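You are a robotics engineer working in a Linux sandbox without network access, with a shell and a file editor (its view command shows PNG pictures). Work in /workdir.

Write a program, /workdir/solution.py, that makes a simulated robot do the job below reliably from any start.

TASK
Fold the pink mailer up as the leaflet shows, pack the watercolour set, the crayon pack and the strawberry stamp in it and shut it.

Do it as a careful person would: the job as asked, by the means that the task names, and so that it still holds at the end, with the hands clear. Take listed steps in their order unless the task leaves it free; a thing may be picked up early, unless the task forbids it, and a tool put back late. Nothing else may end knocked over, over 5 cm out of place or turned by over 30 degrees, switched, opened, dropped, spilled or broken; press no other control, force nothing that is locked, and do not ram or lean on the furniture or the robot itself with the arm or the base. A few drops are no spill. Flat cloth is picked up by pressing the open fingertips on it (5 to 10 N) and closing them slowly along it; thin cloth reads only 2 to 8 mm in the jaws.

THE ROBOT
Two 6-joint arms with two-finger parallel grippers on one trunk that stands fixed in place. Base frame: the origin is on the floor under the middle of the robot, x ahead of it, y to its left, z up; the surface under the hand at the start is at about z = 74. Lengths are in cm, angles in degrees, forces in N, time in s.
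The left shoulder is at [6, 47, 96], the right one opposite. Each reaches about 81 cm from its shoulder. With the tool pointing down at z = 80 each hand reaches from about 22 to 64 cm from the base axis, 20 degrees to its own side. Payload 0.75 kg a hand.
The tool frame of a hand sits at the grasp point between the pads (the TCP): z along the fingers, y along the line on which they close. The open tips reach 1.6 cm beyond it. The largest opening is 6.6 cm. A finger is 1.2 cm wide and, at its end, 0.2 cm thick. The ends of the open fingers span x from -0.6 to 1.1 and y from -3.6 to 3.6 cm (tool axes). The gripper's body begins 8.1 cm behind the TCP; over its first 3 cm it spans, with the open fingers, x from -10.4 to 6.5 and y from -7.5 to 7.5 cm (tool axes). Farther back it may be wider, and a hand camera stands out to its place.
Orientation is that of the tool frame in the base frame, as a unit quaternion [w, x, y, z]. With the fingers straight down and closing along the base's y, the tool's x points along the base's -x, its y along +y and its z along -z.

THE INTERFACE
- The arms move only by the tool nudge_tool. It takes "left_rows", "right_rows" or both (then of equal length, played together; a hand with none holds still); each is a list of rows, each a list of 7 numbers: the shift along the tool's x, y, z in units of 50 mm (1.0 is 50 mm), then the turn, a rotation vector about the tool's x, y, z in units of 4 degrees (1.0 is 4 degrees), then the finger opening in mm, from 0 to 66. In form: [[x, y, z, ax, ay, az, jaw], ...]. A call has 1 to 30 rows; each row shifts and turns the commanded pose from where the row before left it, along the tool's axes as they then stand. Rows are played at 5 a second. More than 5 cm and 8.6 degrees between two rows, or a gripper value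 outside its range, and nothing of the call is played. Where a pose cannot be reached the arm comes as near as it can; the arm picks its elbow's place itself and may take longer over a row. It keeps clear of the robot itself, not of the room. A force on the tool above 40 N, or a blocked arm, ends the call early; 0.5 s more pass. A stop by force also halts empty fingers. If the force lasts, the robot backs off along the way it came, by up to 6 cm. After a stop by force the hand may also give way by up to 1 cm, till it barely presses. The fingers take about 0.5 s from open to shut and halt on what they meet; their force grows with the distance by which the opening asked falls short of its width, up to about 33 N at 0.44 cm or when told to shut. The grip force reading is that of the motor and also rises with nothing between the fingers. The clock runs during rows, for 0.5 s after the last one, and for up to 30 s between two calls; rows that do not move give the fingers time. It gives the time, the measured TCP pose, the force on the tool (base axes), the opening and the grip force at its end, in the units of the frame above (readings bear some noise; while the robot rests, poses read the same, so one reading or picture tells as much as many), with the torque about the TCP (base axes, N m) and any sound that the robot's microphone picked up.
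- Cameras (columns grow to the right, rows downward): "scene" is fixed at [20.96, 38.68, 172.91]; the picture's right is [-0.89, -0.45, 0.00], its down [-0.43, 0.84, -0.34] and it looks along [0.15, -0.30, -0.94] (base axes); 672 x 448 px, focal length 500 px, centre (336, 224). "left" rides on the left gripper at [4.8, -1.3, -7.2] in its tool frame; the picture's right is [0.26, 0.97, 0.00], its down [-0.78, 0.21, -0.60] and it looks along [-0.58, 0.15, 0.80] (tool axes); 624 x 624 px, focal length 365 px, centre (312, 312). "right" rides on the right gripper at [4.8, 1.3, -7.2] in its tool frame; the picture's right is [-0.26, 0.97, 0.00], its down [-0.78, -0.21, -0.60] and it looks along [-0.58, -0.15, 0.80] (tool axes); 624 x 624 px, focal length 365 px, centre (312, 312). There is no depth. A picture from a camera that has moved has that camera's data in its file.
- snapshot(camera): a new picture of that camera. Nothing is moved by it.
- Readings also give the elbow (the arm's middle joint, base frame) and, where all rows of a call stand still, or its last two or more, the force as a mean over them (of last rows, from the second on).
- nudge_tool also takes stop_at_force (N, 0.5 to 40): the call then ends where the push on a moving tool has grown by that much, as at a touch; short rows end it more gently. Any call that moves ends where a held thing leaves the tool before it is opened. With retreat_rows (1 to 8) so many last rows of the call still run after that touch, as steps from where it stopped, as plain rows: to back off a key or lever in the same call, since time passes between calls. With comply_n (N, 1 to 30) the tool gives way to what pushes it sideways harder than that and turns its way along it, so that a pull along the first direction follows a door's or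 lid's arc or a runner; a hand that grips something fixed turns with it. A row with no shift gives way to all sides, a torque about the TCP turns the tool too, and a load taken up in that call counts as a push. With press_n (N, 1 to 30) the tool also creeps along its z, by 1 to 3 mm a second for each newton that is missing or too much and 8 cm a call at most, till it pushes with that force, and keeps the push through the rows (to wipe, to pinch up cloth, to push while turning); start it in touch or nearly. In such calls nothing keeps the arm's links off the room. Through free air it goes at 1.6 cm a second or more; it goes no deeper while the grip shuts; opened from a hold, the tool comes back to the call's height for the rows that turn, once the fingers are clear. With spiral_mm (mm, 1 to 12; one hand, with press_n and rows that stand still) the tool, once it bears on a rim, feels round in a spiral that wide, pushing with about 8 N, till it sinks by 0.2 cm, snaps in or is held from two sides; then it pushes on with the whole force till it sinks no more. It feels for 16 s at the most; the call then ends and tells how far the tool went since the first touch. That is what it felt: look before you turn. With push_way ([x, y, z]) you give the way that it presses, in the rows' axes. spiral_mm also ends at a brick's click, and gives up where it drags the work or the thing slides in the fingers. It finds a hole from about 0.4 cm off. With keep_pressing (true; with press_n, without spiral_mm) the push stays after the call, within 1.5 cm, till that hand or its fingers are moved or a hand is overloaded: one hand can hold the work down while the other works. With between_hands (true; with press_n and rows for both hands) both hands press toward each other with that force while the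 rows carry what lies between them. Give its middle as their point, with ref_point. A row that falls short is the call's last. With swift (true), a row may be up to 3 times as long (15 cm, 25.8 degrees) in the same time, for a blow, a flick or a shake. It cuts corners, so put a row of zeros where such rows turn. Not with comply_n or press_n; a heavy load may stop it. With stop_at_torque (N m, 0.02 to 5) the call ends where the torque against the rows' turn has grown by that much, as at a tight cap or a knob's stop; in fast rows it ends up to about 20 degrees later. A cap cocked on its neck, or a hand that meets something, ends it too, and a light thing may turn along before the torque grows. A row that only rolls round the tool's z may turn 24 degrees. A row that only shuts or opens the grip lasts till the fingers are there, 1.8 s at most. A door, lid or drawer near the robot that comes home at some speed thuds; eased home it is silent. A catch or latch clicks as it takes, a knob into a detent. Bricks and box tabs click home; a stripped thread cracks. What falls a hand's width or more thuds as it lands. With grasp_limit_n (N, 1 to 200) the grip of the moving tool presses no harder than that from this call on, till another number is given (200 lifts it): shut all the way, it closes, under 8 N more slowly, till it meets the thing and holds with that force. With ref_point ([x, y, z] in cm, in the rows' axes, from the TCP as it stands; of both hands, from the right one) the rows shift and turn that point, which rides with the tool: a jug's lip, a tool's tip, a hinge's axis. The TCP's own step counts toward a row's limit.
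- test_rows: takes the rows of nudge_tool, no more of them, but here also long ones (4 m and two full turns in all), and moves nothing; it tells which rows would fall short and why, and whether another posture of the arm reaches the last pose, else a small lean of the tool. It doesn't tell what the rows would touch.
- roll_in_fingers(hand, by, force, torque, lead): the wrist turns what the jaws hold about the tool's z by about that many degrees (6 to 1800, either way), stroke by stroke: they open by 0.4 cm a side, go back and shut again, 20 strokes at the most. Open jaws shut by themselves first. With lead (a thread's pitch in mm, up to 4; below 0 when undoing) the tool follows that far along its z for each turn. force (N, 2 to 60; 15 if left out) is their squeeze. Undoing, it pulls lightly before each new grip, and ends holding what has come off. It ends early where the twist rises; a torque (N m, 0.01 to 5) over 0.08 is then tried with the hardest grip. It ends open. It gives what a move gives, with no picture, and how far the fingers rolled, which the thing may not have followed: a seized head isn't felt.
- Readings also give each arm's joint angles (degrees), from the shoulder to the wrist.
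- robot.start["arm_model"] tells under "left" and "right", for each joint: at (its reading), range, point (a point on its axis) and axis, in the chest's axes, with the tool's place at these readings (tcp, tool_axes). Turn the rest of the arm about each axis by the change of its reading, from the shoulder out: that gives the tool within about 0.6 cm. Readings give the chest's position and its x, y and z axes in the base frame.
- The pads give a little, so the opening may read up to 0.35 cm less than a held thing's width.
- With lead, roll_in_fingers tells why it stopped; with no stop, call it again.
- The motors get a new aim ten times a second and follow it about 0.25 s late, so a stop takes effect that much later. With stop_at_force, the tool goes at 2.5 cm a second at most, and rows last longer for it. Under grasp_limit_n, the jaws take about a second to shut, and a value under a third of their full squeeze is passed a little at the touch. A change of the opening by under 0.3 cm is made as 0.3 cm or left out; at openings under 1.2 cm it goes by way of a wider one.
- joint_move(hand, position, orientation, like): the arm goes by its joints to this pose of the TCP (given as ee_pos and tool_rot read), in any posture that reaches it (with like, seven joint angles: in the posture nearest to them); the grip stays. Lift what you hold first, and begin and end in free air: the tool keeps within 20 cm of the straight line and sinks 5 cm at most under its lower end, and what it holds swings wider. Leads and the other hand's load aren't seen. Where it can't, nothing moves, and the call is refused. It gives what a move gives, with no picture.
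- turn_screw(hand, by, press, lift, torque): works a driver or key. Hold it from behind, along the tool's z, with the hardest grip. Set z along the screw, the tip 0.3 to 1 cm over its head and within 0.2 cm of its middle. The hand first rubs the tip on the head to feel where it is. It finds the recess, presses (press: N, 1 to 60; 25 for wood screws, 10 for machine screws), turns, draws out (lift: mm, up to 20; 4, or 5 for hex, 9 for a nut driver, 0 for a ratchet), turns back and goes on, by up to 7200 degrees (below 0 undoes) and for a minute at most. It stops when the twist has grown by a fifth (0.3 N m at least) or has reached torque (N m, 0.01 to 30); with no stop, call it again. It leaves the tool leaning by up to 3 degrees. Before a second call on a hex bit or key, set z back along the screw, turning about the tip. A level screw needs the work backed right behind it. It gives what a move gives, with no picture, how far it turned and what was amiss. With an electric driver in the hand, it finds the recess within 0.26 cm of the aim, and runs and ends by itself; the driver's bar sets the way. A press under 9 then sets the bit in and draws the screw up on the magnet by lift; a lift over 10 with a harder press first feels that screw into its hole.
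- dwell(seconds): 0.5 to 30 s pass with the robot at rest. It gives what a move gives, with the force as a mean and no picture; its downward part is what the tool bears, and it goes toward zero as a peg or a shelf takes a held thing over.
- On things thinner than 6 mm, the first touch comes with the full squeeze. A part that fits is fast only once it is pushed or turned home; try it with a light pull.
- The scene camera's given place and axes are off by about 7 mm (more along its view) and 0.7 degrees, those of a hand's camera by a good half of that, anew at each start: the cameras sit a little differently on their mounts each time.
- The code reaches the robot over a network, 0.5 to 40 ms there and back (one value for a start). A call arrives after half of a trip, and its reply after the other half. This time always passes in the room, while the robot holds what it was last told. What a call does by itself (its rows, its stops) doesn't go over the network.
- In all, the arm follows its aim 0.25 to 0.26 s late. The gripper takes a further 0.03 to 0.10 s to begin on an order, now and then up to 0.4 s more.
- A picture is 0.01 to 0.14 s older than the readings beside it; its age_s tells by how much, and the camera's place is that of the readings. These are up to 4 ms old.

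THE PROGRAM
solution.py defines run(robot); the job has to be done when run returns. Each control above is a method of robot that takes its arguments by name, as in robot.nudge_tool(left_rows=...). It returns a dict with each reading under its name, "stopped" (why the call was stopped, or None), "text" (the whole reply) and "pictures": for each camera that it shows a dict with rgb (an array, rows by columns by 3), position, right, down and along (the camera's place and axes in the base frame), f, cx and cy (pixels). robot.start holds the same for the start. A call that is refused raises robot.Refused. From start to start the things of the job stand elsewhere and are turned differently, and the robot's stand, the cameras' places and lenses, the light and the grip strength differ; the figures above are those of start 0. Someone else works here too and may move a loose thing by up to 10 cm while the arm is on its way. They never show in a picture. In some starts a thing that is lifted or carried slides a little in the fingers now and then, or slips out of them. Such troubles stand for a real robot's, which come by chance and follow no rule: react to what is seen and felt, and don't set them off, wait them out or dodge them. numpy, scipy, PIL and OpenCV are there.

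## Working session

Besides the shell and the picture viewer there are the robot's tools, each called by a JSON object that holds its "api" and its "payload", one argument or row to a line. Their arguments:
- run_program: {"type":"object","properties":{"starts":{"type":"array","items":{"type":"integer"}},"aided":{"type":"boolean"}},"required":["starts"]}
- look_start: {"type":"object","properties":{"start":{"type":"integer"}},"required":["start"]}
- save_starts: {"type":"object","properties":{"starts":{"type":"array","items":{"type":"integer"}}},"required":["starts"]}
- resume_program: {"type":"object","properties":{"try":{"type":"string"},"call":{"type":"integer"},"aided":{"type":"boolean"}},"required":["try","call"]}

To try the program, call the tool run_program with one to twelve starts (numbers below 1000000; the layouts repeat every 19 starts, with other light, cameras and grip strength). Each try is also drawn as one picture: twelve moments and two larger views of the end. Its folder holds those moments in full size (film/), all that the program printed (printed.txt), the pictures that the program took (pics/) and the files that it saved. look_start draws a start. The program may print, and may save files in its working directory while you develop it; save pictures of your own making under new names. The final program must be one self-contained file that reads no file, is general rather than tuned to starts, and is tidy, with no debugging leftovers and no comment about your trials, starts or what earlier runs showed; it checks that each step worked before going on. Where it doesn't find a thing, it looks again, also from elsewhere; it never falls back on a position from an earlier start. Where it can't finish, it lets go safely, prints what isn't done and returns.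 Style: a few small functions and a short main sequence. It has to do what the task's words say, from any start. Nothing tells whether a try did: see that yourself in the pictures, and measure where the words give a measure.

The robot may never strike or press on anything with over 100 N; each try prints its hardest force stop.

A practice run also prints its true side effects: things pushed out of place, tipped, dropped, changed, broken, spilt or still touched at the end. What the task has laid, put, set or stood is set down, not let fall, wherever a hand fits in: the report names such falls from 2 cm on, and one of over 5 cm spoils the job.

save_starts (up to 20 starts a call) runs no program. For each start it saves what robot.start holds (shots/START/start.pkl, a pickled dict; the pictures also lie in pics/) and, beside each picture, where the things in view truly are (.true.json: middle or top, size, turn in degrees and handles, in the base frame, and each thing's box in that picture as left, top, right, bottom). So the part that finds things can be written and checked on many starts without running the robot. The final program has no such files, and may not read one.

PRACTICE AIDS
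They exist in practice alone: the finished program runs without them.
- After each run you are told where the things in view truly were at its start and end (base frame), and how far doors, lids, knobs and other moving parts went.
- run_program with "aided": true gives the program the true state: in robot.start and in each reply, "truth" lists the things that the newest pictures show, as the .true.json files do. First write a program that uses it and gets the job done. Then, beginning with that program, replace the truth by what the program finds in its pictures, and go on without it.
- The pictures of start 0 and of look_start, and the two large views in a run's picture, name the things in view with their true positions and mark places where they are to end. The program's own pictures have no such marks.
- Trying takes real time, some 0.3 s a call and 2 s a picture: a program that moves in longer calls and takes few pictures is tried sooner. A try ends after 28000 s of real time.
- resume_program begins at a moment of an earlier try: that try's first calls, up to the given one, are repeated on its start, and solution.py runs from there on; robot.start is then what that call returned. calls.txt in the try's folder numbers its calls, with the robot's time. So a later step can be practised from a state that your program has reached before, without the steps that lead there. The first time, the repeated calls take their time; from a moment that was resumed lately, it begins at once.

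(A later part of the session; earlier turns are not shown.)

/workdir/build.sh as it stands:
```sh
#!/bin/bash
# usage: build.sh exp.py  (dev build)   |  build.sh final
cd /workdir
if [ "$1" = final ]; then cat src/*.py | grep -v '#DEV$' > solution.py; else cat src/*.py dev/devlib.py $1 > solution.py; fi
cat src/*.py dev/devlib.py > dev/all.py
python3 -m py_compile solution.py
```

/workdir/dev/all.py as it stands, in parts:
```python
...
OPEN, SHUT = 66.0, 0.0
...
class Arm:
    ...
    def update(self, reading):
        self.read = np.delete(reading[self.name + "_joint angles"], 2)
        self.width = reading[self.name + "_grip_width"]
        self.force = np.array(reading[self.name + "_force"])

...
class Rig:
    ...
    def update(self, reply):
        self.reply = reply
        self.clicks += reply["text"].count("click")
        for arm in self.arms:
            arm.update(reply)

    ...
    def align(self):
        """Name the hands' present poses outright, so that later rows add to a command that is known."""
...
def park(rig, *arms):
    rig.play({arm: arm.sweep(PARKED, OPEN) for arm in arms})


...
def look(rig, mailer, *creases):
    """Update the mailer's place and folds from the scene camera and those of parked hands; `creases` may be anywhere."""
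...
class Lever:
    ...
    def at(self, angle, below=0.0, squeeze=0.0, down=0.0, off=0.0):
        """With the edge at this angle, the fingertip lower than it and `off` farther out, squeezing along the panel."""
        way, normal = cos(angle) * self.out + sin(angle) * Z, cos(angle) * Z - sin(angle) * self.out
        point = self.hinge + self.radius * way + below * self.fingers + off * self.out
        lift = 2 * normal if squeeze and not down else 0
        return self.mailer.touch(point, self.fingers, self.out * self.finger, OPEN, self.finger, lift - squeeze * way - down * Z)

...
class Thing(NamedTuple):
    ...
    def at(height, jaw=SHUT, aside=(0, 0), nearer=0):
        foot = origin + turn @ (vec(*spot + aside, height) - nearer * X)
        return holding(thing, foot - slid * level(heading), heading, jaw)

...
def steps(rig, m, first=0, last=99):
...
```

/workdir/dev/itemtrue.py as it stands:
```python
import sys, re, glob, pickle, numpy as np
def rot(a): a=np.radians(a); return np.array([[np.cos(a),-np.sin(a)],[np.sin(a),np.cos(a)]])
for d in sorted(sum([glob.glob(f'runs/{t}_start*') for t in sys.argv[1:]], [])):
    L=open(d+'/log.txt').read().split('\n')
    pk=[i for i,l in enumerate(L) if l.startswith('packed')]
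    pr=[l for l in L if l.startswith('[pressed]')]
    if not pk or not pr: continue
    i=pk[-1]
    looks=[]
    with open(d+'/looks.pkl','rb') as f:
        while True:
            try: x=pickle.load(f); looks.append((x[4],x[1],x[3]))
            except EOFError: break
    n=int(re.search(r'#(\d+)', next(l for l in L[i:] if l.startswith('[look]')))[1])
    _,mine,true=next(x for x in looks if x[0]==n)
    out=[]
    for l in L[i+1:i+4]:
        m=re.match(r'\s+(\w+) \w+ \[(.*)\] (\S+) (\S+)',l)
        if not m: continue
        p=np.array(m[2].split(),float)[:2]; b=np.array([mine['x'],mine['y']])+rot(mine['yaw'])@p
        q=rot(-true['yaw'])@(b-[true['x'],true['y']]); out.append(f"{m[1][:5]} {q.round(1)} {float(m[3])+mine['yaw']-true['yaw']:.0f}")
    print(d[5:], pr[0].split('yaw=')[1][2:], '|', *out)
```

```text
truly, at the start (base frame, cm): pink mailer middle [37.8, 14.6, 74.1], turned -66.0 degrees; watercolour set middle [57.0, -29.6, 75.7], turned 93.0 degrees; pink mailer inside top [38.2, 14.8, 74.3], turned -66.0 degrees; crayon pack middle [65.7, -28.8, 75.7], turned 98.0 degrees; strawberry stamp middle [48.2, -30.4, 75.8], turned 100.0 degrees; pink mailer front wall middle [28.6, 10.6, 74.1], turned to 0.0 degrees (shut 90.0, open 0.0); prize board middle [57.0, -29.6, 74.4], turned 95.0 degrees; pink mailer right front ear middle [34.1, -1.7, 74.1], turned to -0.0 degrees (shut 90.0, open 0.0); pink mailer right outer wall middle [43.5, 1.5, 74.1], turned to 0.0 degrees (shut 90.0, open 0.0); pink mailer right wall top middle [45.0, -1.9, 74.1], turned to 0.0 degrees (shut 90.0, open 0.0); pink mailer back wall middle [47.0, 18.6, 74.1], turned to -0.0 degrees (shut 90.0, open 0.0); pink mailer left front ear middle [23.3, 23.0, 74.1], turned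 to -0.0 degrees (shut 90.0, open 0.0); pink mailer right back ear middle [52.3, 6.2, 74.1], turned to 0.0 degrees (shut 90.0, open 0.0); pink mailer left outer wall middle [32.1, 27.7, 74.1], turned to 0.0 degrees (shut 90.0, open 0.0); pink mailer right inner wall middle [46.4, -5.3, 74.1], turned to 0.0 degrees (shut 90.0, open 0.0); pink mailer left wall top middle [30.6, 31.1, 74.1], turned to 0.0 degrees (shut 90.0, open 0.0)
truly, at the end (base frame, cm): prize board middle [56.9, -29.6, 74.4], turned 95.0 degrees; pink mailer right wall top middle [38.7, -10.7, 80.9], turned to 93.4 degrees (shut 90.0, open 0.0); pink mailer left wall top middle [37.2, 10.3, 80.9], turned to 94.8 degrees (shut 90.0, open 0.0); pink mailer right outer wall middle [38.7, -11.0, 77.6], turned to 89.6 degrees (shut 90.0, open 0.0); pink mailer left outer wall middle [37.2, 10.7, 77.6], turned to 89.6 degrees (shut 90.0, open 0.0); pink mailer right inner wall middle [38.7, -10.3, 77.6], turned to 86.0 degrees (shut 90.0, open 0.0); pink mailer right lid wing middle [38.6, -9.7, 78.2], turned to 93.5 degrees (shut 90.0, open 0.0); pink mailer left inner wall middle [37.3, 9.9, 77.5], turned to 84.6 degrees (shut 90.0, open 0.0); pink mailer left lid wing middle [37.3, 9.4, 78.2], turned to 93.3 degrees (shut 90.0, open 0.0)
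truly, parts that move: pink mailer front wall turns from 90 (shut) to 0 (open) degrees: 0 at the start, 0 to 150.1 on the way, 89.2 at the end; pink mailer right front ear turns from 90 (shut) to 0 (open) degrees: -0 at the start, -40.5 to 141.4 on the way, 89.6 at the end; pink mailer right outer wall turns from 90 (shut) to 0 (open) degrees: 0 at the start, -2.4 to 90.4 on the way, 89.6 at the end; pink mailer right wall top turns from 90 (shut) to 0 (open) degrees: 0 at the start, -1 to 98.9 on the way, 93.4 at the end; pink mailer back wall turns from 90 (shut) to 0 (open) degrees: -0 at the start, -0.1 to 91.1 on the way, 91.1 at the end; pink mailer left front ear turns from 90 (shut) to 0 (open) degrees: -0 at the start, -40.5 to 140 on the way, 89.6 at the end; pink mailer right back ear turns from 90 (shut) to 0 (open) degrees: 0 at the start, -4.9 to 141.1 on the way, 89.6 at the end; pink mailer left outer wall turns from 90 (shut) to 0 (open) degrees: 0 at the start, 0 to 90.4 on the way, 89.6 at the end

start 118: the program ran to its end; ended at 1287 s after 512 calls; force stops 0; side effects: none; picture: runs/122_start118/film.png
truly, at the start (base frame, cm): pink mailer middle [29.6, 2.8, 74.2], turned -62.0 degrees; watercolour set middle [38.8, -34.3, 75.7], turned -1.0 degrees; pink mailer inside top [29.9, 3.0, 74.3], turned -62.0 degrees; crayon pack middle [39.0, -43.1, 75.8], turned 4.0 degrees; strawberry stamp middle [38.6, -25.5, 75.8], turned 6.0 degrees; pink mailer front wall middle [20.7, -2.0, 74.1], turned to 0.0 degrees (shut 90.0, open 0.0); pink mailer right outer wall middle [36.4, -9.7, 74.2], turned to 0.0 degrees (shut 90.0, open 0.0); pink mailer back wall middle [38.4, 7.6, 74.2], turned to -0.0 degrees (shut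 90.0, open 0.0); pink mailer right front ear middle [27.3, -13.8, 74.1], turned to -0.0 degrees (shut 90.0, open 0.0); pink mailer right wall top middle [38.1, -13.0, 74.2], turned to -0.0 degrees (shut 90.0, open 0.0); pink mailer right back ear middle [44.7, -4.3, 74.2], turned to -0.0 degrees (shut 90.0, open 0.0); pink mailer left outer wall middle [22.8, 15.3, 74.2], turned to -0.0 degrees (shut 90.0, open 0.0); pink mailer right inner wall middle [39.9, -16.2, 74.2], turned to -0.0 degrees (shut 90.0, open 0.0); pink mailer left back ear middle [31.9, 19.4, 74.2], turned to 0.0 degrees (shut 90.0, open 0.0); pink mailer lid middle [47.1, 12.3, 74.2], turned to 0.0 degrees (shut 90.0, open 0.0); pink mailer left inner wall middle [19.2, 21.9, 74.2], turned to -0.0 degrees (shut 90.0, open 0.0)
truly, at the end (base frame, cm): prize board middle [38.8, -34.3, 74.4], turned 1.0 degrees; pink mailer left wall top middle [37.9, 10.7, 80.9], turned to 94.8 degrees (shut 90.0, open 0.0); pink mailer right wall top middle [39.6, -10.3, 80.9], turned to 93.9 degrees (shut 90.0, open 0.0); pink mailer left outer wall middle [37.9, 11.0, 77.6], turned to 89.6 degrees (shut 90.0, open 0.0); pink mailer right outer wall middle [39.7, -10.6, 77.6], turned to 89.6 degrees (shut 90.0, open 0.0); pink mailer left inner wall middle [38.0, 10.3, 77.5], turned to 84.6 degrees (shut 90.0, open 0.0); pink mailer left lid wing middle [38.0, 9.8, 78.2], turned to 91.7 degrees (shut 90.0, open 0.0); pink mailer right inner wall middle [39.6, -9.9, 77.6], turned to 85.5 degrees (shut 90.0, open 0.0); pink mailer right lid wing middle [39.6, -9.3, 78.2], turned to 93.2 degrees (shut 90.0, open 0.0)
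truly, parts that move: pink mailer front wall turns from 90 (shut) to 0 (open) degrees: 0 at the start, 0 to 150.2 on the way, 89.2 at the end; pink mailer right outer wall turns from 90 (shut) to 0 (open) degrees: 0 at the start, -1.9 to 90.4 on the way, 89.6 at the end; pink mailer back wall turns from 90 (shut) to 0 (open) degrees: -0 at the start, -0.1 to 91.1 on the way, 91.1 at the end; pink mailer right front ear turns from 90 (shut) to 0 (open) degrees: -0 at the start, -40.6 to 141.4 on the way, 89.6 at the end; pink mailer right wall top turns from 90 (shut) to 0 (open) degrees: -0 at the start, -0.8 to 98.5 on the way, 93.9 at the end; pink mailer right back ear turns from 90 (shut) to 0 (open) degrees: -0 at the start, -4.9 to 140.5 on the way, 89.6 at the end; pink mailer left outer wall turns from 90 (shut) to 0 (open) degrees: -0 at the start, -0 to 90.4 on the way, 89.6 at the end; pink mailer right inner wall turns from 90 (shut) to 0 (open) degrees: -0 at the start, -0 to 105.9 on the way, 85.5 at the end

start 102: the program ran to its end; ended at 1265 s after 495 calls; force stops 0; side effects: none; picture: runs/122_start102/film.png
truly, at the start (base frame, cm): pink mailer middle [30.4, 13.6, 74.1], turned -61.0 degrees; watercolour set middle [40.6, -24.7, 75.7], turned -81.0 degrees; pink mailer inside top [30.7, 13.7, 74.3], turned -61.0 degrees; crayon pack middle [31.9, -26.4, 75.7], turned -76.0 degrees; strawberry stamp middle [49.2, -23.1, 75.8], turned -74.0 degrees; pink mailer right front ear middle [28.3, -3.1, 74.1], turned to -0.0 degrees (shut 90.0, open 0.0); pink mailer front wall middle [21.6, 8.6, 74.1], turned to 0.0 degrees (shut 90.0, open 0.0); pink mailer right outer wall middle [37.3, 1.1, 74.1], turned to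 0.0 degrees (shut 90.0, open 0.0); pink mailer right wall top middle [39.2, -2.1, 74.1], turned to 0.0 degrees (shut 90.0, open 0.0); prize board middle [40.6, -24.7, 74.4], turned -79.0 degrees; pink mailer right inner wall middle [41.0, -5.3, 74.1], turned to 0.0 degrees (shut 90.0, open 0.0); pink mailer right back ear middle [45.6, 6.6, 74.1], turned to 0.0 degrees (shut 90.0, open 0.0); pink mailer back wall middle [39.1, 18.5, 74.1], turned to -0.0 degrees (shut 90.0, open 0.0); pink mailer left front ear middle [15.1, 20.5, 74.1], turned to -0.0 degrees (shut 90.0, open 0.0); pink mailer left outer wall middle [23.4, 26.0, 74.1], turned to 0.0 degrees (shut 90.0, open 0.0); pink mailer left wall top middle [21.6, 29.2, 74.1], turned to 0.0 degrees (shut 90.0, open 0.0)
truly, at the end (base frame, cm): prize board middle [40.6, -24.7, 74.4], turned -79.0 degrees; pink mailer right wall top middle [39.3, -10.4, 80.9], turned to 93.7 degrees (shut 90.0, open 0.0); pink mailer left wall top middle [38.1, 10.6, 80.9], turned to 94.6 degrees (shut 90.0, open 0.0); pink mailer right outer wall middle [39.4, -10.8, 77.6], turned to 89.6 degrees (shut 90.0, open 0.0); pink mailer left outer wall middle [38.1, 10.9, 77.6], turned to 89.6 degrees (shut 90.0, open 0.0); pink mailer right inner wall middle [39.3, -10.1, 77.6], turned to 85.7 degrees (shut 90.0, open 0.0); pink mailer right lid wing middle [39.3, -9.5, 78.2], turned to 93.6 degrees (shut 90.0, open 0.0); pink mailer left inner wall middle [38.1, 10.2, 77.5], turned to 84.8 degrees (shut 90.0, open 0.0); pink mailer left lid wing middle [38.2, 9.6, 78.2], turned to 94.0 degrees (shut 90.0, open 0.0)
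truly, parts that move: pink mailer right front ear turns from 90 (shut) to 0 (open) degrees: -0 at the start, -38.2 to 142.8 on the way, 89.6 at the end; pink mailer front wall turns from 90 (shut) to 0 (open) degrees: 0 at the start, 0 to 149.6 on the way, 89.2 at the end; pink mailer right outer wall turns from 90 (shut) to 0 (open) degrees: 0 at the start, -1.5 to 90.5 on the way, 89.6 at the end; pink mailer right wall top turns from 90 (shut) to 0 (open) degrees: 0 at the start, -0.9 to 99.5 on the way, 93.7 at the end; pink mailer right inner wall turns from 90 (shut) to 0 (open) degrees: 0 at the start, 0 to 109.3 on the way, 85.7 at the end; pink mailer right back ear turns from 90 (shut) to 0 (open) degrees: 0 at the start, -4.1 to 142.6 on the way, 89.6 at the end; pink mailer back wall turns from 90 (shut) to 0 (open) degrees: -0 at the start, -0 to 91.1 on the way, 91.1 at the end; pink mailer left front ear turns from 90 (shut) to 0 (open) degrees: -0 at the start, -38.2 to 142.9 on the way, 89.6 at the end

start 113: the program ran to its end; ended at 1242 s after 483 calls; force stops 0; side effects: none; picture: runs/122_start113/film.png
truly, at the start (base frame, cm): pink mailer middle [37.6, 9.4, 74.1], turned -54.0 degrees; watercolour set middle [42.2, -26.1, 75.7], turned -67.0 degrees; pink mailer inside top [37.9, 9.7, 74.3], turned -54.0 degrees; crayon pack middle [34.2, -29.8, 75.7], turned -62.0 degrees; strawberry stamp middle [50.2, -22.4, 75.8], turned -60.0 degrees; pink mailer front wall middle [29.6, 3.5, 74.1], turned to 0.0 degrees (shut 90.0, open 0.0); pink mailer left outer wall middle [29.1, 20.9, 74.1], turned to 0.0 degrees (shut 90.0, open 0.0); pink mailer back wall middle [45.7, 15.4, 74.1], turned to -0.0 degrees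 (shut 90.0, open 0.0); pink mailer left front ear middle [21.6, 14.4, 74.1], turned to -0.0 degrees (shut 90.0, open 0.0); prize board middle [42.2, -26.1, 74.4], turned -65.0 degrees; pink mailer left wall top middle [26.9, 23.9, 74.1], turned to 0.0 degrees (shut 90.0, open 0.0); pink mailer left back ear middle [37.6, 26.2, 74.1], turned to 0.0 degrees (shut 90.0, open 0.0); pink mailer right outer wall middle [46.1, -2.0, 74.1], turned to 0.0 degrees (shut 90.0, open 0.0); pink mailer right front ear middle [37.7, -7.3, 74.1], turned to -0.0 degrees (shut 90.0, open 0.0); pink mailer left inner wall middle [24.7, 26.9, 74.1], turned to 0.0 degrees (shut 90.0, open 0.0); pink mailer right back ear middle [53.6, 4.5, 74.1], turned to 0.0 degrees (shut 90.0, open 0.0)
truly, at the end (base frame, cm): prize board middle [42.2, -26.1, 74.4], turned -65.0 degrees; pink mailer right wall top middle [39.5, -10.6, 80.9], turned to 93.8 degrees (shut 90.0, open 0.0); pink mailer left wall top middle [38.6, 10.4, 80.9], turned to 94.8 degrees (shut 90.0, open 0.0); pink mailer right outer wall middle [39.5, -10.9, 77.6], turned to 89.6 degrees (shut 90.0, open 0.0); pink mailer left outer wall middle [38.6, 10.7, 77.6], turned to 89.6 degrees (shut 90.0, open 0.0); pink mailer right inner wall middle [39.5, -10.2, 77.6], turned to 85.6 degrees (shut 90.0, open 0.0); pink mailer right lid wing middle [39.5, -9.6, 78.2], turned to 95.0 degrees (shut 90.0, open 0.0); pink mailer left inner wall middle [38.6, 10.0, 77.5], turned to 84.6 degrees (shut 90.0, open 0.0); pink mailer left lid wing middle [38.6, 9.5, 78.2], turned to 92.5 degrees (shut 90.0, open 0.0)
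truly, parts that move: pink mailer front wall turns from 90 (shut) to 0 (open) degrees: 0 at the start, 0 to 152.6 on the way, 89.2 at the end; pink mailer left outer wall turns from 90 (shut) to 0 (open) degrees: 0 at the start, 0 to 90.4 on the way, 89.6 at the end; pink mailer back wall turns from 90 (shut) to 0 (open) degrees: -0 at the start, -0.1 to 91.1 on the way, 91.1 at the end; pink mailer left front ear turns from 90 (shut) to 0 (open) degrees: -0 at the start, -49.8 to 146.2 on the way, 89.6 at the end; pink mailer left wall top turns from 90 (shut) to 0 (open) degrees: 0 at the start, 0 to 99.2 on the way, 94.8 at the end; pink mailer left back ear turns from 90 (shut) to 0 (open) degrees: 0 at the start, -3.7 to 141.7 on the way, 89.6 at the end; pink mailer right outer wall turns from 90 (shut) to 0 (open) degrees: 0 at the start, -1.3 to 90.6 on the way, 89.6 at the end; pink mailer right front ear turns from 90 (shut) to 0 (open) degrees: -0 at the start, -49.8 to 144.2 on the way, 89.6 at the end

start 88: the program ran to its end; ended at 1273 s after 497 calls; force stops 0; side effects: none; picture: runs/122_start88/film.png
truly, at the start (base frame, cm): pink mailer middle [35.2, 18.0, 74.1], turned -125.0 degrees; watercolour set middle [51.1, -25.3, 75.7], turned -76.0 degrees; pink mailer inside top [35.5, 17.8, 74.3], turned -125.0 degrees; crayon pack middle [42.7, -27.7, 75.7], turned -71.0 degrees; strawberry stamp middle [59.6, -22.8, 75.8], turned -69.0 degrees; prize board middle [51.1, -25.3, 74.4], turned -74.0 degrees; pink mailer right outer wall middle [27.0, 6.4, 74.1], turned to 0.0 degrees (shut 90.0, open 0.0); pink mailer right wall top middle [24.9, 3.3, 74.1], turned to 0.0 degrees (shut 90.0, open 0.0); pink mailer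 right lid wing middle [44.6, -3.5, 74.1], turned to 0.0 degrees (shut 90.0, open 0.0); pink mailer right front ear middle [19.3, 12.6, 74.1], turned to -0.0 degrees (shut 90.0, open 0.0); pink mailer right inner wall middle [22.8, 0.3, 74.1], turned to 0.0 degrees (shut 90.0, open 0.0); pink mailer right back ear middle [35.6, 1.3, 74.1], turned to 0.0 degrees (shut 90.0, open 0.0); pink mailer front wall middle [27.0, 23.8, 74.1], turned to 0.0 degrees (shut 90.0, open 0.0); pink mailer back wall middle [43.4, 12.3, 74.1], turned to -0.0 degrees (shut 90.0, open 0.0); pink mailer lid middle [51.5, 6.6, 74.1], turned to 0.0 degrees (shut 90.0, open 0.0); pink mailer left outer wall middle [43.3, 29.7, 74.1], turned to 0.0 degrees (shut 90.0, open 0.0)
truly, at the end (base frame, cm): prize board middle [51.1, -25.3, 74.4], turned -74.0 degrees; pink mailer left wall top middle [38.8, 10.9, 80.9], turned to 93.7 degrees (shut 90.0, open 0.0); pink mailer right wall top middle [40.7, -10.0, 80.9], turned to 93.4 degrees (shut 90.0, open 0.0); pink mailer left outer wall middle [38.7, 11.2, 77.6], turned to 89.6 degrees (shut 90.0, open 0.0); pink mailer left inner wall middle [38.8, 10.5, 77.6], turned to 85.7 degrees (shut 90.0, open 0.0); pink mailer left lid wing middle [38.9, 9.9, 78.2], turned to 94.9 degrees (shut 90.0, open 0.0); pink mailer right outer wall middle [40.7, -10.4, 77.6], turned to 89.6 degrees (shut 90.0, open 0.0); pink mailer right inner wall middle [40.6, -9.7, 77.6], turned to 86.0 degrees (shut 90.0, open 0.0); pink mailer right lid wing middle [40.6, -8.9, 78.2], turned to 96.6 degrees (shut 90.0, open 0.0)
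truly, parts that move: pink mailer right outer wall turns from 90 (shut) to 0 (open) degrees: 0 at the start, -2.9 to 90.4 on the way, 89.6 at the end; pink mailer right wall top turns from 90 (shut) to 0 (open) degrees: 0 at the start, -1.1 to 99.3 on the way, 93.4 at the end; pink mailer right lid wing turns from 90 (shut) to 0 (open) degrees: 0 at the start, -5.6 to 167 on the way, 96.6 at the end; pink mailer right front ear turns from 90 (shut) to 0 (open) degrees: -0 at the start, -49.9 to 144.3 on the way, 89.6 at the end; pink mailer right inner wall turns from 90 (shut) to 0 (open) degrees: 0 at the start, 0 to 108.2 on the way, 86 at the end; pink mailer right back ear turns from 90 (shut) to 0 (open) degrees: 0 at the start, -4.9 to 143.8 on the way, 89.6 at the end; pink mailer front wall turns from 90 (shut) to 0 (open) degrees: 0 at the start, 0 to 152.6 on the way, 89.2 at the end; pink mailer back wall turns from 90 (shut) to 0 (open) degrees: -0 at the start, -0 to 91.1 on the way, 91.1 at the end

start 212: the program ran to its end; ended at 1252 s after 486 calls; force stops 0; side effects: none; picture: runs/122_start212/film.png
truly, at the start (base frame, cm): pink mailer middle [30.0, 6.0, 74.1], turned -115.0 degrees; watercolour set middle [42.3, -35.2, 75.7], turned 47.0 degrees; pink mailer inside top [30.4, 5.8, 74.3], turned -115.0 degrees; crayon pack middle [48.9, -41.0, 75.7], turned 52.0 degrees; strawberry stamp middle [35.7, -29.4, 75.8], turned 54.0 degrees; prize board middle [42.3, -35.2, 74.4], turned 49.0 degrees; pink mailer front wall middle [20.9, 10.2, 74.1], turned to 0.0 degrees (shut 90.0, open 0.0); pink mailer back wall middle [39.1, 1.8, 74.1], turned to -0.0 degrees (shut 90.0, open 0.0); pink mailer right outer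 wall middle [24.0, -6.9, 74.1], turned to 0.0 degrees (shut 90.0, open 0.0); pink mailer right back ear middle [33.3, -10.4, 74.1], turned to 0.0 degrees (shut 90.0, open 0.0); pink mailer right wall top middle [22.4, -10.3, 74.1], turned to 0.0 degrees (shut 90.0, open 0.0); pink mailer left outer wall middle [36.0, 18.9, 74.1], turned to 0.0 degrees (shut 90.0, open 0.0); pink mailer right inner wall middle [20.9, -13.7, 74.1], turned to 0.0 degrees (shut 90.0, open 0.0); pink mailer left front ear middle [26.7, 22.4, 74.1], turned to -0.0 degrees (shut 90.0, open 0.0); pink mailer left back ear middle [44.7, 14.1, 74.1], turned to 0.0 degrees (shut 90.0, open 0.0); pink mailer lid middle [48.1, -2.4, 74.1], turned to 0.0 degrees (shut 90.0, open 0.0)
truly, at the end (base frame, cm): prize board middle [42.3, -35.2, 74.4], turned 49.0 degrees; pink mailer right wall top middle [39.4, -10.3, 80.9], turned to 94.3 degrees (shut 90.0, open 0.0); pink mailer left wall top middle [38.2, 10.7, 80.9], turned to 94.4 degrees (shut 90.0, open 0.0); pink mailer right outer wall middle [39.4, -10.6, 77.6], turned to 89.6 degrees (shut 90.0, open 0.0); pink mailer right inner wall middle [39.4, -9.9, 77.5], turned to 85.1 degrees (shut 90.0, open 0.0); pink mailer right lid wing middle [39.4, -9.3, 78.2], turned to 93.8 degrees (shut 90.0, open 0.0); pink mailer left outer wall middle [38.1, 11.0, 77.6], turned to 89.6 degrees (shut 90.0, open 0.0); pink mailer left lid wing middle [38.2, 9.8, 78.2], turned to 91.4 degrees (shut 90.0, open 0.0); pink mailer left inner wall middle [38.2, 10.3, 77.5], turned to 84.9 degrees (shut 90.0, open 0.0)
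truly, parts that move: pink mailer front wall turns from 90 (shut) to 0 (open) degrees: 0 at the start, 0 to 152.6 on the way, 89.2 at the end; pink mailer back wall turns from 90 (shut) to 0 (open) degrees: -0 at the start, -0 to 91.1 on the way, 91.1 at the end; pink mailer right outer wall turns from 90 (shut) to 0 (open) degrees: 0 at the start, -2.5 to 90.7 on the way, 89.6 at the end; pink mailer right back ear turns from 90 (shut) to 0 (open) degrees: 0 at the start, -4.8 to 141.7 on the way, 89.6 at the end; pink mailer right wall top turns from 90 (shut) to 0 (open) degrees: 0 at the start, -0.9 to 98.2 on the way, 94.3 at the end; pink mailer left outer wall turns from 90 (shut) to 0 (open) degrees: 0 at the start, 0 to 90.4 on the way, 89.6 at the end; pink mailer right inner wall turns from 90 (shut) to 0 (open) degrees: 0 at the start, 0 to 105.9 on the way, 85.1 at the end; pink mailer left front ear turns from 90 (shut) to 0 (open) degrees: -0 at the start, -49.7 to 143.9 on the way, 89.6 at the end

start 213: the program ran to its end; ended at 1216 s after 476 calls; force stops 0; side effects: none; picture: runs/122_start213/film.png
truly, at the start (base frame, cm): pink mailer middle [29.6, 2.8, 74.2], turned -62.0 degrees; watercolour set middle [38.8, -34.2, 75.7], turned -1.0 degrees; pink mailer inside top [29.9, 3.0, 74.3], turned -62.0 degrees; crayon pack middle [39.0, -43.0, 75.8], turned 4.0 degrees; strawberry stamp middle [38.6, -25.4, 75.8], turned 6.0 degrees; prize board middle [38.8, -34.2, 74.5], turned 1.0 degrees; pink mailer front wall middle [20.7, -2.0, 74.1], turned to 0.0 degrees (shut 90.0, open 0.0); pink mailer back wall middle [38.4, 7.6, 74.2], turned to -0.0 degrees (shut 90.0, open 0.0); pink mailer right outer wall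 middle [36.4, -9.7, 74.2], turned to 0.0 degrees (shut 90.0, open 0.0); pink mailer right front ear middle [27.3, -13.8, 74.1], turned to -0.0 degrees (shut 90.0, open 0.0); pink mailer left outer wall middle [22.8, 15.4, 74.2], turned to -0.0 degrees (shut 90.0, open 0.0); pink mailer right back ear middle [44.7, -4.3, 74.2], turned to -0.0 degrees (shut 90.0, open 0.0); pink mailer right wall top middle [38.1, -13.0, 74.2], turned to -0.0 degrees (shut 90.0, open 0.0); pink mailer left back ear middle [31.8, 19.4, 74.2], turned to 0.0 degrees (shut 90.0, open 0.0); pink mailer left wall top middle [21.0, 18.6, 74.2], turned to -0.0 degrees (shut 90.0, open 0.0); pink mailer right inner wall middle [39.9, -16.2, 74.2], turned to -0.0 degrees (shut 90.0, open 0.0)
truly, at the end (base frame, cm): prize board middle [38.7, -34.3, 74.4], turned 2.0 degrees; pink mailer right wall top middle [39.6, -10.7, 80.9], turned to 93.4 degrees (shut 90.0, open 0.0); pink mailer left wall top middle [38.2, 10.3, 80.9], turned to 94.1 degrees (shut 90.0, open 0.0); pink mailer right outer wall middle [39.7, -11.1, 77.6], turned to 89.6 degrees (shut 90.0, open 0.0); pink mailer left outer wall middle [38.2, 10.6, 77.6], turned to 89.6 degrees (shut 90.0, open 0.0); pink mailer right inner wall middle [39.6, -10.3, 77.6], turned to 86.0 degrees (shut 90.0, open 0.0); pink mailer right lid wing middle [39.6, -9.8, 78.2], turned to 93.2 degrees (shut 90.0, open 0.0); pink mailer left inner wall middle [38.2, 9.9, 77.6], turned to 85.3 degrees (shut 90.0, open 0.0); pink mailer left lid wing middle [38.3, 9.3, 78.2], turned to 93.1 degrees (shut 90.0, open 0.0)
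truly, parts that move: pink mailer front wall turns from 90 (shut) to 0 (open) degrees: 0 at the start, 0 to 150.7 on the way, 89.2 at the end; pink mailer back wall turns from 90 (shut) to 0 (open) degrees: -0 at the start, -0.1 to 91.1 on the way, 91.1 at the end; pink mailer right outer wall turns from 90 (shut) to 0 (open) degrees: 0 at the start, -4.7 to 90.4 on the way, 89.6 at the end; pink mailer right front ear turns from 90 (shut) to 0 (open) degrees: -0 at the start, -42.8 to 140.6 on the way, 89.6 at the end; pink mailer left outer wall turns from 90 (shut) to 0 (open) degrees: -0 at the start, -0.1 to 90.4 on the way, 89.6 at the end; pink mailer right back ear turns from 90 (shut) to 0 (open) degrees: -0 at the start, -5.7 to 141.3 on the way, 89.6 at the end; pink mailer right wall top turns from 90 (shut) to 0 (open) degrees: -0 at the start, -1 to 97.9 on the way, 93.4 at the end; pink mailer left back ear turns from 90 (shut) to 0 (open) degrees: 0 at the start, -5.7 to 141 on the way, 89.6 at the end

start 214: the program ran to its end; ended at 1282 s after 493 calls; force stops 0; side effects: none; picture: runs/122_start214/film.png
truly, at the start (base frame, cm): pink mailer middle [31.0, 2.2, 74.1], turned -102.0 degrees; watercolour set middle [52.4, -29.1, 75.7], turned -86.0 degrees; pink mailer inside top [31.4, 2.1, 74.3], turned -102.0 degrees; crayon pack middle [43.7, -30.0, 75.7], turned -81.0 degrees; strawberry stamp middle [61.2, -28.2, 75.8], turned -79.0 degrees; pink mailer front wall middle [21.2, 4.4, 74.1], turned to 0.0 degrees (shut 90.0, open 0.0); pink mailer back wall middle [40.9, 0.1, 74.1], turned to -0.0 degrees (shut 90.0, open 0.0); pink mailer right outer wall middle [28.0, -11.7, 74.1], turned to 0.0 degrees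 (shut 90.0, open 0.0); pink mailer right front ear middle [18.5, -8.8, 74.1], turned to -0.0 degrees (shut 90.0, open 0.0); pink mailer right wall top middle [27.2, -15.3, 74.1], turned to 0.0 degrees (shut 90.0, open 0.0); pink mailer left outer wall middle [34.1, 16.2, 74.1], turned to 0.0 degrees (shut 90.0, open 0.0); pink mailer right back ear middle [37.9, -13.1, 74.1], turned to 0.0 degrees (shut 90.0, open 0.0); pink mailer left front ear middle [24.2, 17.5, 74.1], turned to -0.0 degrees (shut 90.0, open 0.0); pink mailer left back ear middle [43.6, 13.3, 74.1], turned to 0.0 degrees (shut 90.0, open 0.0); pink mailer right inner wall middle [26.4, -18.9, 74.1], turned to 0.0 degrees (shut 90.0, open 0.0); pink mailer left wall top middle [34.9, 19.8, 74.1], turned to 0.0 degrees (shut 90.0, open 0.0)
truly, at the end (base frame, cm): prize board middle [52.4, -29.1, 74.4], turned -84.0 degrees; pink mailer right wall top middle [39.8, -10.3, 80.9], turned to 93.8 degrees (shut 90.0, open 0.0); pink mailer left wall top middle [38.2, 10.7, 80.9], turned to 94.7 degrees (shut 90.0, open 0.0); pink mailer right outer wall middle [39.8, -10.6, 77.6], turned to 89.6 degrees (shut 90.0, open 0.0); pink mailer right inner wall middle [39.8, -9.9, 77.6], turned to 85.6 degrees (shut 90.0, open 0.0); pink mailer right lid wing middle [39.7, -9.1, 78.2], turned to 98.8 degrees (shut 90.0, open 0.0); pink mailer left outer wall middle [38.2, 11.0, 77.6], turned to 89.6 degrees (shut 90.0, open 0.0); pink mailer left inner wall middle [38.3, 10.3, 77.5], turned to 84.7 degrees (shut 90.0, open 0.0); pink mailer left lid wing middle [38.3, 9.7, 78.2], turned to 94.5 degrees (shut 90.0, open 0.0)
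truly, parts that move: pink mailer front wall turns from 90 (shut) to 0 (open) degrees: 0 at the start, 0 to 151.1 on the way, 89.2 at the end; pink mailer back wall turns from 90 (shut) to 0 (open) degrees: -0 at the start, -0 to 91.1 on the way, 91.1 at the end; pink mailer right outer wall turns from 90 (shut) to 0 (open) degrees: 0 at the start, -1.1 to 90.4 on the way, 89.6 at the end; pink mailer right front ear turns from 90 (shut) to 0 (open) degrees: -0 at the start, -44.3 to 141.7 on the way, 89.6 at the end; pink mailer right wall top turns from 90 (shut) to 0 (open) degrees: 0 at the start, -0.9 to 99.3 on the way, 93.8 at the end; pink mailer left outer wall turns from 90 (shut) to 0 (open) degrees: 0 at the start, -0.1 to 90.4 on the way, 89.6 at the end; pink mailer right back ear turns from 90 (shut) to 0 (open) degrees: 0 at the start, -5.1 to 141.5 on the way, 89.6 at the end; pink mailer left front ear turns from 90 (shut) to 0 (open) degrees: -0 at the start, -44.3 to 142.7 on the way, 89.6 at the end

start 215: the program ran to its end; ended at 1235 s after 481 calls; force stops 0; side effects: none; picture: runs/122_start215/film.png
truly, at the start (base frame, cm): pink mailer middle [26.9, 7.5, 74.1], turned -105.0 degrees; watercolour set middle [37.8, -31.4, 75.7], turned -177.0 degrees; pink mailer inside top [27.3, 7.4, 74.3], turned -105.0 degrees; crayon pack middle [37.0, -22.7, 75.7], turned -172.0 degrees; strawberry stamp middle [38.7, -40.2, 75.8], turned -170.0 degrees; prize board middle [37.8, -31.4, 74.4], turned -175.0 degrees; pink mailer back wall middle [36.6, 5.0, 74.1], turned to -0.0 degrees (shut 90.0, open 0.0); pink mailer right outer wall middle [23.2, -6.2, 74.1], turned to 0.0 degrees (shut 90.0, open 0.0);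 pink mailer right back ear middle [33.0, -8.0, 74.1], turned to 0.0 degrees (shut 90.0, open 0.0); pink mailer front wall middle [17.2, 10.1, 74.1], turned to 0.0 degrees (shut 90.0, open 0.0); pink mailer right wall top middle [22.3, -9.8, 74.1], turned to 0.0 degrees (shut 90.0, open 0.0); pink mailer lid middle [46.2, 2.4, 74.1], turned to 0.0 degrees (shut 90.0, open 0.0); pink mailer right inner wall middle [21.3, -13.4, 74.1], turned to 0.0 degrees (shut 90.0, open 0.0); pink mailer left outer wall middle [30.5, 21.3, 74.1], turned to 0.0 degrees (shut 90.0, open 0.0); pink mailer left back ear middle [39.9, 18.0, 74.1], turned to 0.0 degrees (shut 90.0, open 0.0); pink mailer right lid wing middle [43.1, -9.4, 74.1], turned to 0.0 degrees (shut 90.0, open 0.0)
truly, at the end (base frame, cm): prize board middle [37.8, -31.4, 74.4], turned -175.0 degrees; pink mailer right wall top middle [39.6, -11.0, 80.9], turned to 94.3 degrees (shut 90.0, open 0.0); pink mailer left wall top middle [38.9, 10.1, 80.9], turned to 94.8 degrees (shut 90.0, open 0.0); pink mailer right outer wall middle [39.6, -11.3, 77.6], turned to 89.6 degrees (shut 90.0, open 0.0); pink mailer right inner wall middle [39.5, -10.6, 77.5], turned to 85.1 degrees (shut 90.0, open 0.0); pink mailer right lid wing middle [39.5, -9.9, 78.2], turned to 94.6 degrees (shut 90.0, open 0.0); pink mailer left outer wall middle [38.9, 10.4, 77.6], turned to 89.6 degrees (shut 90.0, open 0.0); pink mailer left inner wall middle [38.9, 9.7, 77.5], turned to 84.6 degrees (shut 90.0, open 0.0); pink mailer left lid wing middle [39.0, 9.1, 78.2], turned to 92.7 degrees (shut 90.0, open 0.0)
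truly, parts that move: pink mailer back wall turns from 90 (shut) to 0 (open) degrees: -0 at the start, -0 to 91.1 on the way, 91.1 at the end; pink mailer right outer wall turns from 90 (shut) to 0 (open) degrees: 0 at the start, -2.5 to 90.5 on the way, 89.6 at the end; pink mailer right back ear turns from 90 (shut) to 0 (open) degrees: 0 at the start, -4.1 to 140.1 on the way, 89.6 at the end; pink mailer front wall turns from 90 (shut) to 0 (open) degrees: 0 at the start, 0 to 150.4 on the way, 89.2 at the end; pink mailer right wall top turns from 90 (shut) to 0 (open) degrees: 0 at the start, -0.9 to 98.3 on the way, 94.3 at the end; pink mailer lid turns from 90 (shut) to 0 (open) degrees: 0 at the start, -14.9 to 90.9 on the way, 90.9 at the end; pink mailer right inner wall turns from 90 (shut) to 0 (open) degrees: 0 at the start, 0 to 108.6 on the way, 85.1 at the end; pink mailer left outer wall turns from 90 (shut) to 0 (open) degrees: 0 at the start, 0 to 90.4 on the way, 89.6 at the end
```

```bash
cd /workdir && python3 dev/itemtrue.py 122; grep -h "Starting over\|STOP\|Not done" runs/122_start*/log.txt | cut -c1-150; for d in runs/122_start*; do echo $d $(grep '^\[look\]' $d/log.txt | tail -1 | cut -c1-200); done; grep -n "^\[pressed\]" runs/122_start204/log.txt; sed -n 120,200p dev/devlib.py
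```

```text
122_start102 lid=91 tuck=89 Lw=94 Rw=94 | water [ 1.  -5.4] 1 crayo [0.3 0.9] -2 straw [-1.5  5.9] -92
122_start113 lid=91 tuck=89 Lw=92 Rw=95 | water [ 0.7 -5.6] 3 crayo [0.4 0.7] -2 straw [-1.7  5.8] 87
122_start115 lid=91 tuck=89 Lw=93 Rw=94 | water [ 0.9 -5.2] 2 crayo [0.7 0.9] 1 straw [-1.6  5.8] -90
122_start118 lid=91 tuck=89 Lw=92 Rw=93 | water [ 0.9 -5.6] 3 crayo [0.3 0.6] 2 straw [-1.6  5.6] 2
122_start204 lid=91 tuck=89 Lw=95 Rw=93 | water [ 1.  -5.4] 1 crayo [0.1 0.8] 2 straw [-1.6  5.7] -88
122_start212 lid=91 tuck=89 Lw=91 Rw=94 | water [ 0.9 -5.4] 4 crayo [0.  0.5] 0 straw [-1.7  5.6] 84
122_start213 lid=91 tuck=89 Lw=93 Rw=93 | water [ 0.9 -5.2] 1 crayo [-0.3  0.7] 3 straw [-1.6  5.7] 6
122_start214 lid=91 tuck=89 Lw=94 Rw=99 | water [ 0.8 -5. ] -2 crayo [0.7 1.1] 1 straw [-1.5  6. ] -89
122_start215 lid=91 tuck=89 Lw=93 Rw=95 | water [ 0.9 -5.1] 0 crayo [0.2 1.1] 0 straw [-1.5  6.1] 0
122_start77 lid=91 tuck=89 Lw=93 Rw=95 | water [ 0.9 -5.3] 2 crayo [0.7 0.7] 4 straw [-1.5  5.6] -86
122_start87 lid=91 tuck=89 Lw=94 Rw=95 | water [ 0.9 -5.3] 1 crayo [0.3 0.9] 4 straw [-1.5  5.6] -87
122_start88 lid=91 tuck=89 Lw=95 Rw=97 | water [ 1.  -4.9] 1 crayo [0.2 0.7] 0 straw [-1.6  5.8] 88
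STOP stopped in row 9 (right hand): the held thing left the tool; the commanded pose is now the [-3.7  0.5 -2. ] [4.3 0.2 0.6]
Starting over: the watercolour set has slipped out
STOP stopped in row 2 (right hand): the held thing left the tool; the commanded pose is now the [-4.2  0.  -3.3] [-0.1  0.5  0. ]
runs/122_start102 [look] #495 t=1265 x=39.0 y=-0.1 yaw=3 lid=90 tuck=90 Lw=92 Rw=99(!94) e=0.91
runs/122_start113 [look] #483 t=1242 x=38.7 y=-0.2 yaw=3 lid=88 tuck=90 Lw=96 Rw=98 e=0.93
runs/122_start115 [look] #482 t=1254 x=38.4 y=-0.1 yaw=4 lid=90 tuck=90 Lw=96 Rw=96 e=0.94
runs/122_start118 [look] #512 t=1286 x=39.0 y=-0.2 yaw=4 lid=89 tuck=90 Lw=95 Rw=96 e=0.92
runs/122_start204 [look] #476 t=1228 x=38.3 y=-0.2 yaw=4 lid=89 tuck=90 Lw=95 Rw=90 e=0.92
runs/122_start212 [look] #486 t=1252 x=38.5 y=-0.3(!0.2) yaw=3 lid=90 tuck=90 Lw=93 Rw=106(!94) e=0.88
runs/122_start213 [look] #476 t=1216 x=39.0 y=-0.6 yaw=3 lid=89 tuck=90 Lw=89 Rw=91 e=0.93
runs/122_start214 [look] #493 t=1281 x=38.9 y=-0.1 yaw=4 lid=89 tuck=90 Lw=96 Rw=98 e=0.95
runs/122_start215 [look] #481 t=1235 x=38.9 y=-0.5 yaw=2 lid=88 tuck=90 Lw=95 Rw=96 e=0.94
runs/122_start77 [look] #501 t=1303 x=38.4(!37.9) y=-0.2 yaw=4 lid=90 tuck=90 Lw=97 Rw=97 e=0.89
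runs/122_start87 [look] #488 t=1258 x=38.5(!37.9) y=-0.1 yaw=3 lid=90 tuck=90 Lw=92 Rw=96 e=0.91
runs/122_start88 [look] #497 t=1273 x=39.3 y=0.2 yaw=5 lid=89 tuck=90 Lw=95 Rw=96 e=0.97
119:[pressed] #470 x=38.2 y=-0.3 yaw=3 lid=91 tuck=89 Lw=95 Rw=93
    keys = [k for k in ('x', 'y', 'yaw', *PANELS) if k in PLACE or k in m.loose and (abs(m.state[k]) > 6 or abs(st.get(k, 0)) > 6 or k in rig_prior[1]) or k not in m.loose and abs(st.get(k, m.state[k]) - m.state[k]) > 6]
    def one(k):
        d = 1 if k in ('x', 'y') else 0
        off = k in st and abs(st[k] - m.state[k]) > (0.45 if d else 1.5 if k == 'yaw' else 5)
        return f"{n(k)}={m.state[k]:.{d}f}" + (f"(!{st[k]:.{d}f})" if off else '')
    print(f"[look] #{rig.robot.n} t={rig.reply['time_s']:.0f}", *map(one, keys), f"e={np.mean(np.abs(errors) < 2):.2f}", *(['TILT', st['tilt']] if st.get('tilt', 0) > 2 else []))
    with open('looks.pkl', 'ab') as f:
        pickle.dump(([dict({k: v for k, v in v.__dict__.items() if k not in ('rig', 'arm', 'truth', 'rgb')}, png=cv2.imencode('.png', v.rgb)[1], armname=v.arm.name if v.arm else None) for v in views], rig_prior[0], rig_prior[1], st, rig.robot.n), f)
    _save(rig)
def failed(rig, e):
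    import traceback; print('   at', [f'{f.name}:{f.lineno}' for f in traceback.extract_tb(e.__traceback__)][1:-1], rig.robot.n)
    if 'DRY' in globals(): raise e
    truth(rig, 'trouble')
def items(rig, m):
    o, T = m.frame()
    for t in {t['name']: t for t in rig.truth or []}.values():
        if t['name'] in [x.name for x in THINGS]: print('   ', t['name'], (T.T @ (t['centre'] - o)).round(1), wrap(t['yaw'] - m.state['yaw'], 180).round(), t['tilt'])
def steps(rig, m, first=0, last=99):
    todo = [(fold, x) for x in FOLDING] + [(pack, (x,)) for x in THINGS] + [(fold, x) for x in SHUTTING]
    for i, (f, args) in list(enumerate(todo))[first:last]:
        print('==', i, args[0].name if f is pack else args[2].__name__, 'from call', rig.robot.n); _save(rig)
        try: f(rig, m, *args)
        except Exception as e:
            if 'DRY' in globals(): raise
            import traceback; print('FAILED', repr(e), [f'{f.name}:{f.lineno}' for f in traceback.extract_tb(e.__traceback__)], rig.robot.n); return truth(rig, 'failed')
    let_go(rig, *rig.arms); print('END')

_print = print
def print(*a, **k):
    if 'file' in k or 'DRY' in globals(): return _print(*a, **k)
    with open('log.txt', 'a') as f: _print(*a, **k, file=f)
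def at_any(robot, *options):
    def off(o):
        S = pickle.load(open(f'/workdir/runs/{o[0]}/states.pkl', 'rb')); d = S[max(k for k in S if k <= o[1])]
        return sum(np.abs(np.delete(robot.start[a['name'] + '_joint angles'], 2) - a['read']).sum() for a in d['arms'])
    o = min(options, key=off); print('AT', o, round(off(o), 1))
    return (*at(robot, *o[:2]), *o[2:])
def walls_seen(view, m, front, back):
    st = true_state(view.truth or [], m.state['yaw']); a = view.arm
    print(f"  walls {front:.1f}/{back:.1f} true {st.get('front', 0):.1f}/{st.get('back', 0):.1f} jaw {a.jaw:.0f} w {a.width} roll {np.degrees(np.arcsin(a.goal().tool[2, 1])):.0f} dz {a.pose()[0][2] - a.goal()[0][2]:.1f}")
    with open('ears.pkl', 'ab') as f: pickle.dump((dict({k: x for k, x in view.__dict__.items() if k not in ('rig', 'arm', 'truth', 'rgb')}, png=cv2.imencode('.png', view.rgb)[1]), dict(m.state), st, a.pose(), a.width), f)
```

```bash
cd /workdir && cat > dev/e52.py <<'EOF'
def run(robot):
    rig, m = at(robot, '122_start204', 476)
    rig.update(robot.snapshot(camera='scene')) if False else None
    rig.update(robot.dwell(seconds=0.5))
    for a in rig.arms: a.jaw = OPEN
    rig.align(); park(rig, *rig.arms)
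    m.state.update(lid=90, tuck=90); look(rig, m, 'lid')
    steps(rig, m, 19)
EOF
./build.sh dev/e52.py
```

```text
(no output)
```

{"api": "resume_program", "payload": {
  "try": "117_start204",
  "call": 459,
  "aided": true
}}

```text
start 204: the program ran to its end; ended at 1222 s after 7 calls; force stops 0; side effects: none; picture: runs/123_start204/film.png
truly, at the start (base frame, cm): pink mailer middle [29.1, 3.0, 74.1], turned -109.0 degrees; watercolour set middle [39.3, -29.3, 75.7], turned -90.0 degrees; pink mailer inside top [29.5, 2.9, 74.3], turned -109.0 degrees; crayon pack middle [30.5, -29.6, 75.7], turned -85.0 degrees; strawberry stamp middle [48.1, -29.0, 75.8], turned -83.0 degrees; prize board middle [39.3, -29.3, 74.4], turned -88.0 degrees; pink mailer back wall middle [38.6, -0.3, 74.1], turned to -0.0 degrees (shut 90.0, open 0.0); pink mailer front wall middle [19.7, 6.3, 74.1], turned to 0.0 degrees (shut 90.0, open 0.0); pink mailer right outer wall middle [24.4, -10.5, 74.1], turned to 0.0 degrees (shut 90.0, open 0.0); pink mailer right back ear middle [34.0, -13.0, 74.1], turned to 0.0 degrees (shut 90.0, open 0.0); pink mailer right front ear middle [15.3, -6.5, 74.1], turned to -0.0 degrees (shut 90.0, open 0.0); pink mailer right wall top middle [23.2, -14.0, 74.1], turned to 0.0 degrees (shut 90.0, open 0.0); pink mailer left outer wall middle [33.8, 16.4, 74.1], turned to 0.0 degrees (shut 90.0, open 0.0); pink mailer left back ear middle [43.0, 12.4, 74.1], turned to 0.0 degrees (shut 90.0, open 0.0); pink mailer right inner wall middle [21.9, -17.5, 74.1], turned to 0.0 degrees (shut 90.0, open 0.0); pink mailer left front ear middle [24.2, 19.0, 74.1], turned to -0.0 degrees (shut 90.0, open 0.0)
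truly, at the end (base frame, cm): prize board middle [39.3, -29.3, 74.4], turned -88.0 degrees; pink mailer right wall top middle [38.7, -11.0, 80.9], turned to 93.7 degrees (shut 90.0, open 0.0); pink mailer left wall top middle [37.4, 10.0, 80.9], turned to 94.8 degrees (shut 90.0, open 0.0); pink mailer right outer wall middle [38.7, -11.3, 77.6], turned to 89.6 degrees (shut 90.0, open 0.0); pink mailer right lid wing middle [38.4, -10.0, 79.0], turned to 94.4 degrees (shut 90.0, open 0.0); pink mailer left outer wall middle [37.4, 10.3, 77.6], turned to 89.6 degrees (shut 90.0, open 0.0); pink mailer left lid wing middle [37.2, 8.9, 79.0], turned to 95.0 degrees (shut 90.0, open 0.0)
truly, parts that move: pink mailer back wall turns from 90 (shut) to 0 (open) degrees: -0 at the start, -0 to 91.1 on the way, 91.1 at the end; pink mailer front wall turns from 90 (shut) to 0 (open) degrees: 0 at the start, 0 to 89.6 on the way, 89.6 at the end; pink mailer right outer wall turns from 90 (shut) to 0 (open) degrees: 0 at the start, 0 to 89.6 on the way, 89.6 at the end; pink mailer right back ear turns from 90 (shut) to 0 (open) degrees: 0 at the start, 0 to 0 on the way, 0 at the end; pink mailer right front ear turns from 90 (shut) to 0 (open) degrees: -0 at the start, -0 to 89.6 on the way, 89.6 at the end; pink mailer right wall top turns from 90 (shut) to 0 (open) degrees: 0 at the start, 0 to 93.7 on the way, 93.7 at the end; pink mailer left outer wall turns from 90 (shut) to 0 (open) degrees: 0 at the start, 0 to 89.6 on the way, 89.6 at the end; pink mailer left back ear turns from 90 (shut) to 0 (open) degrees: 0 at the start, 0 to 0 on the way, 0 at the end
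```

```bash
cd /workdir && cat runs/123_start204/log.txt | cut -c1-200
```

```text
resumed from state 476 at call 476
  aligned left [-0.  -0.   0.1] 1220.5 None
  aligned right [ 0.  -0.1  0.1] 1221.2 None
[look] #482 t=1222 x=38.0 y=-0.5 yaw=4 lid=87 tuck=90 Lw=95 Rw=90 e=0.92
== 19 close_lid from call 482
END
```

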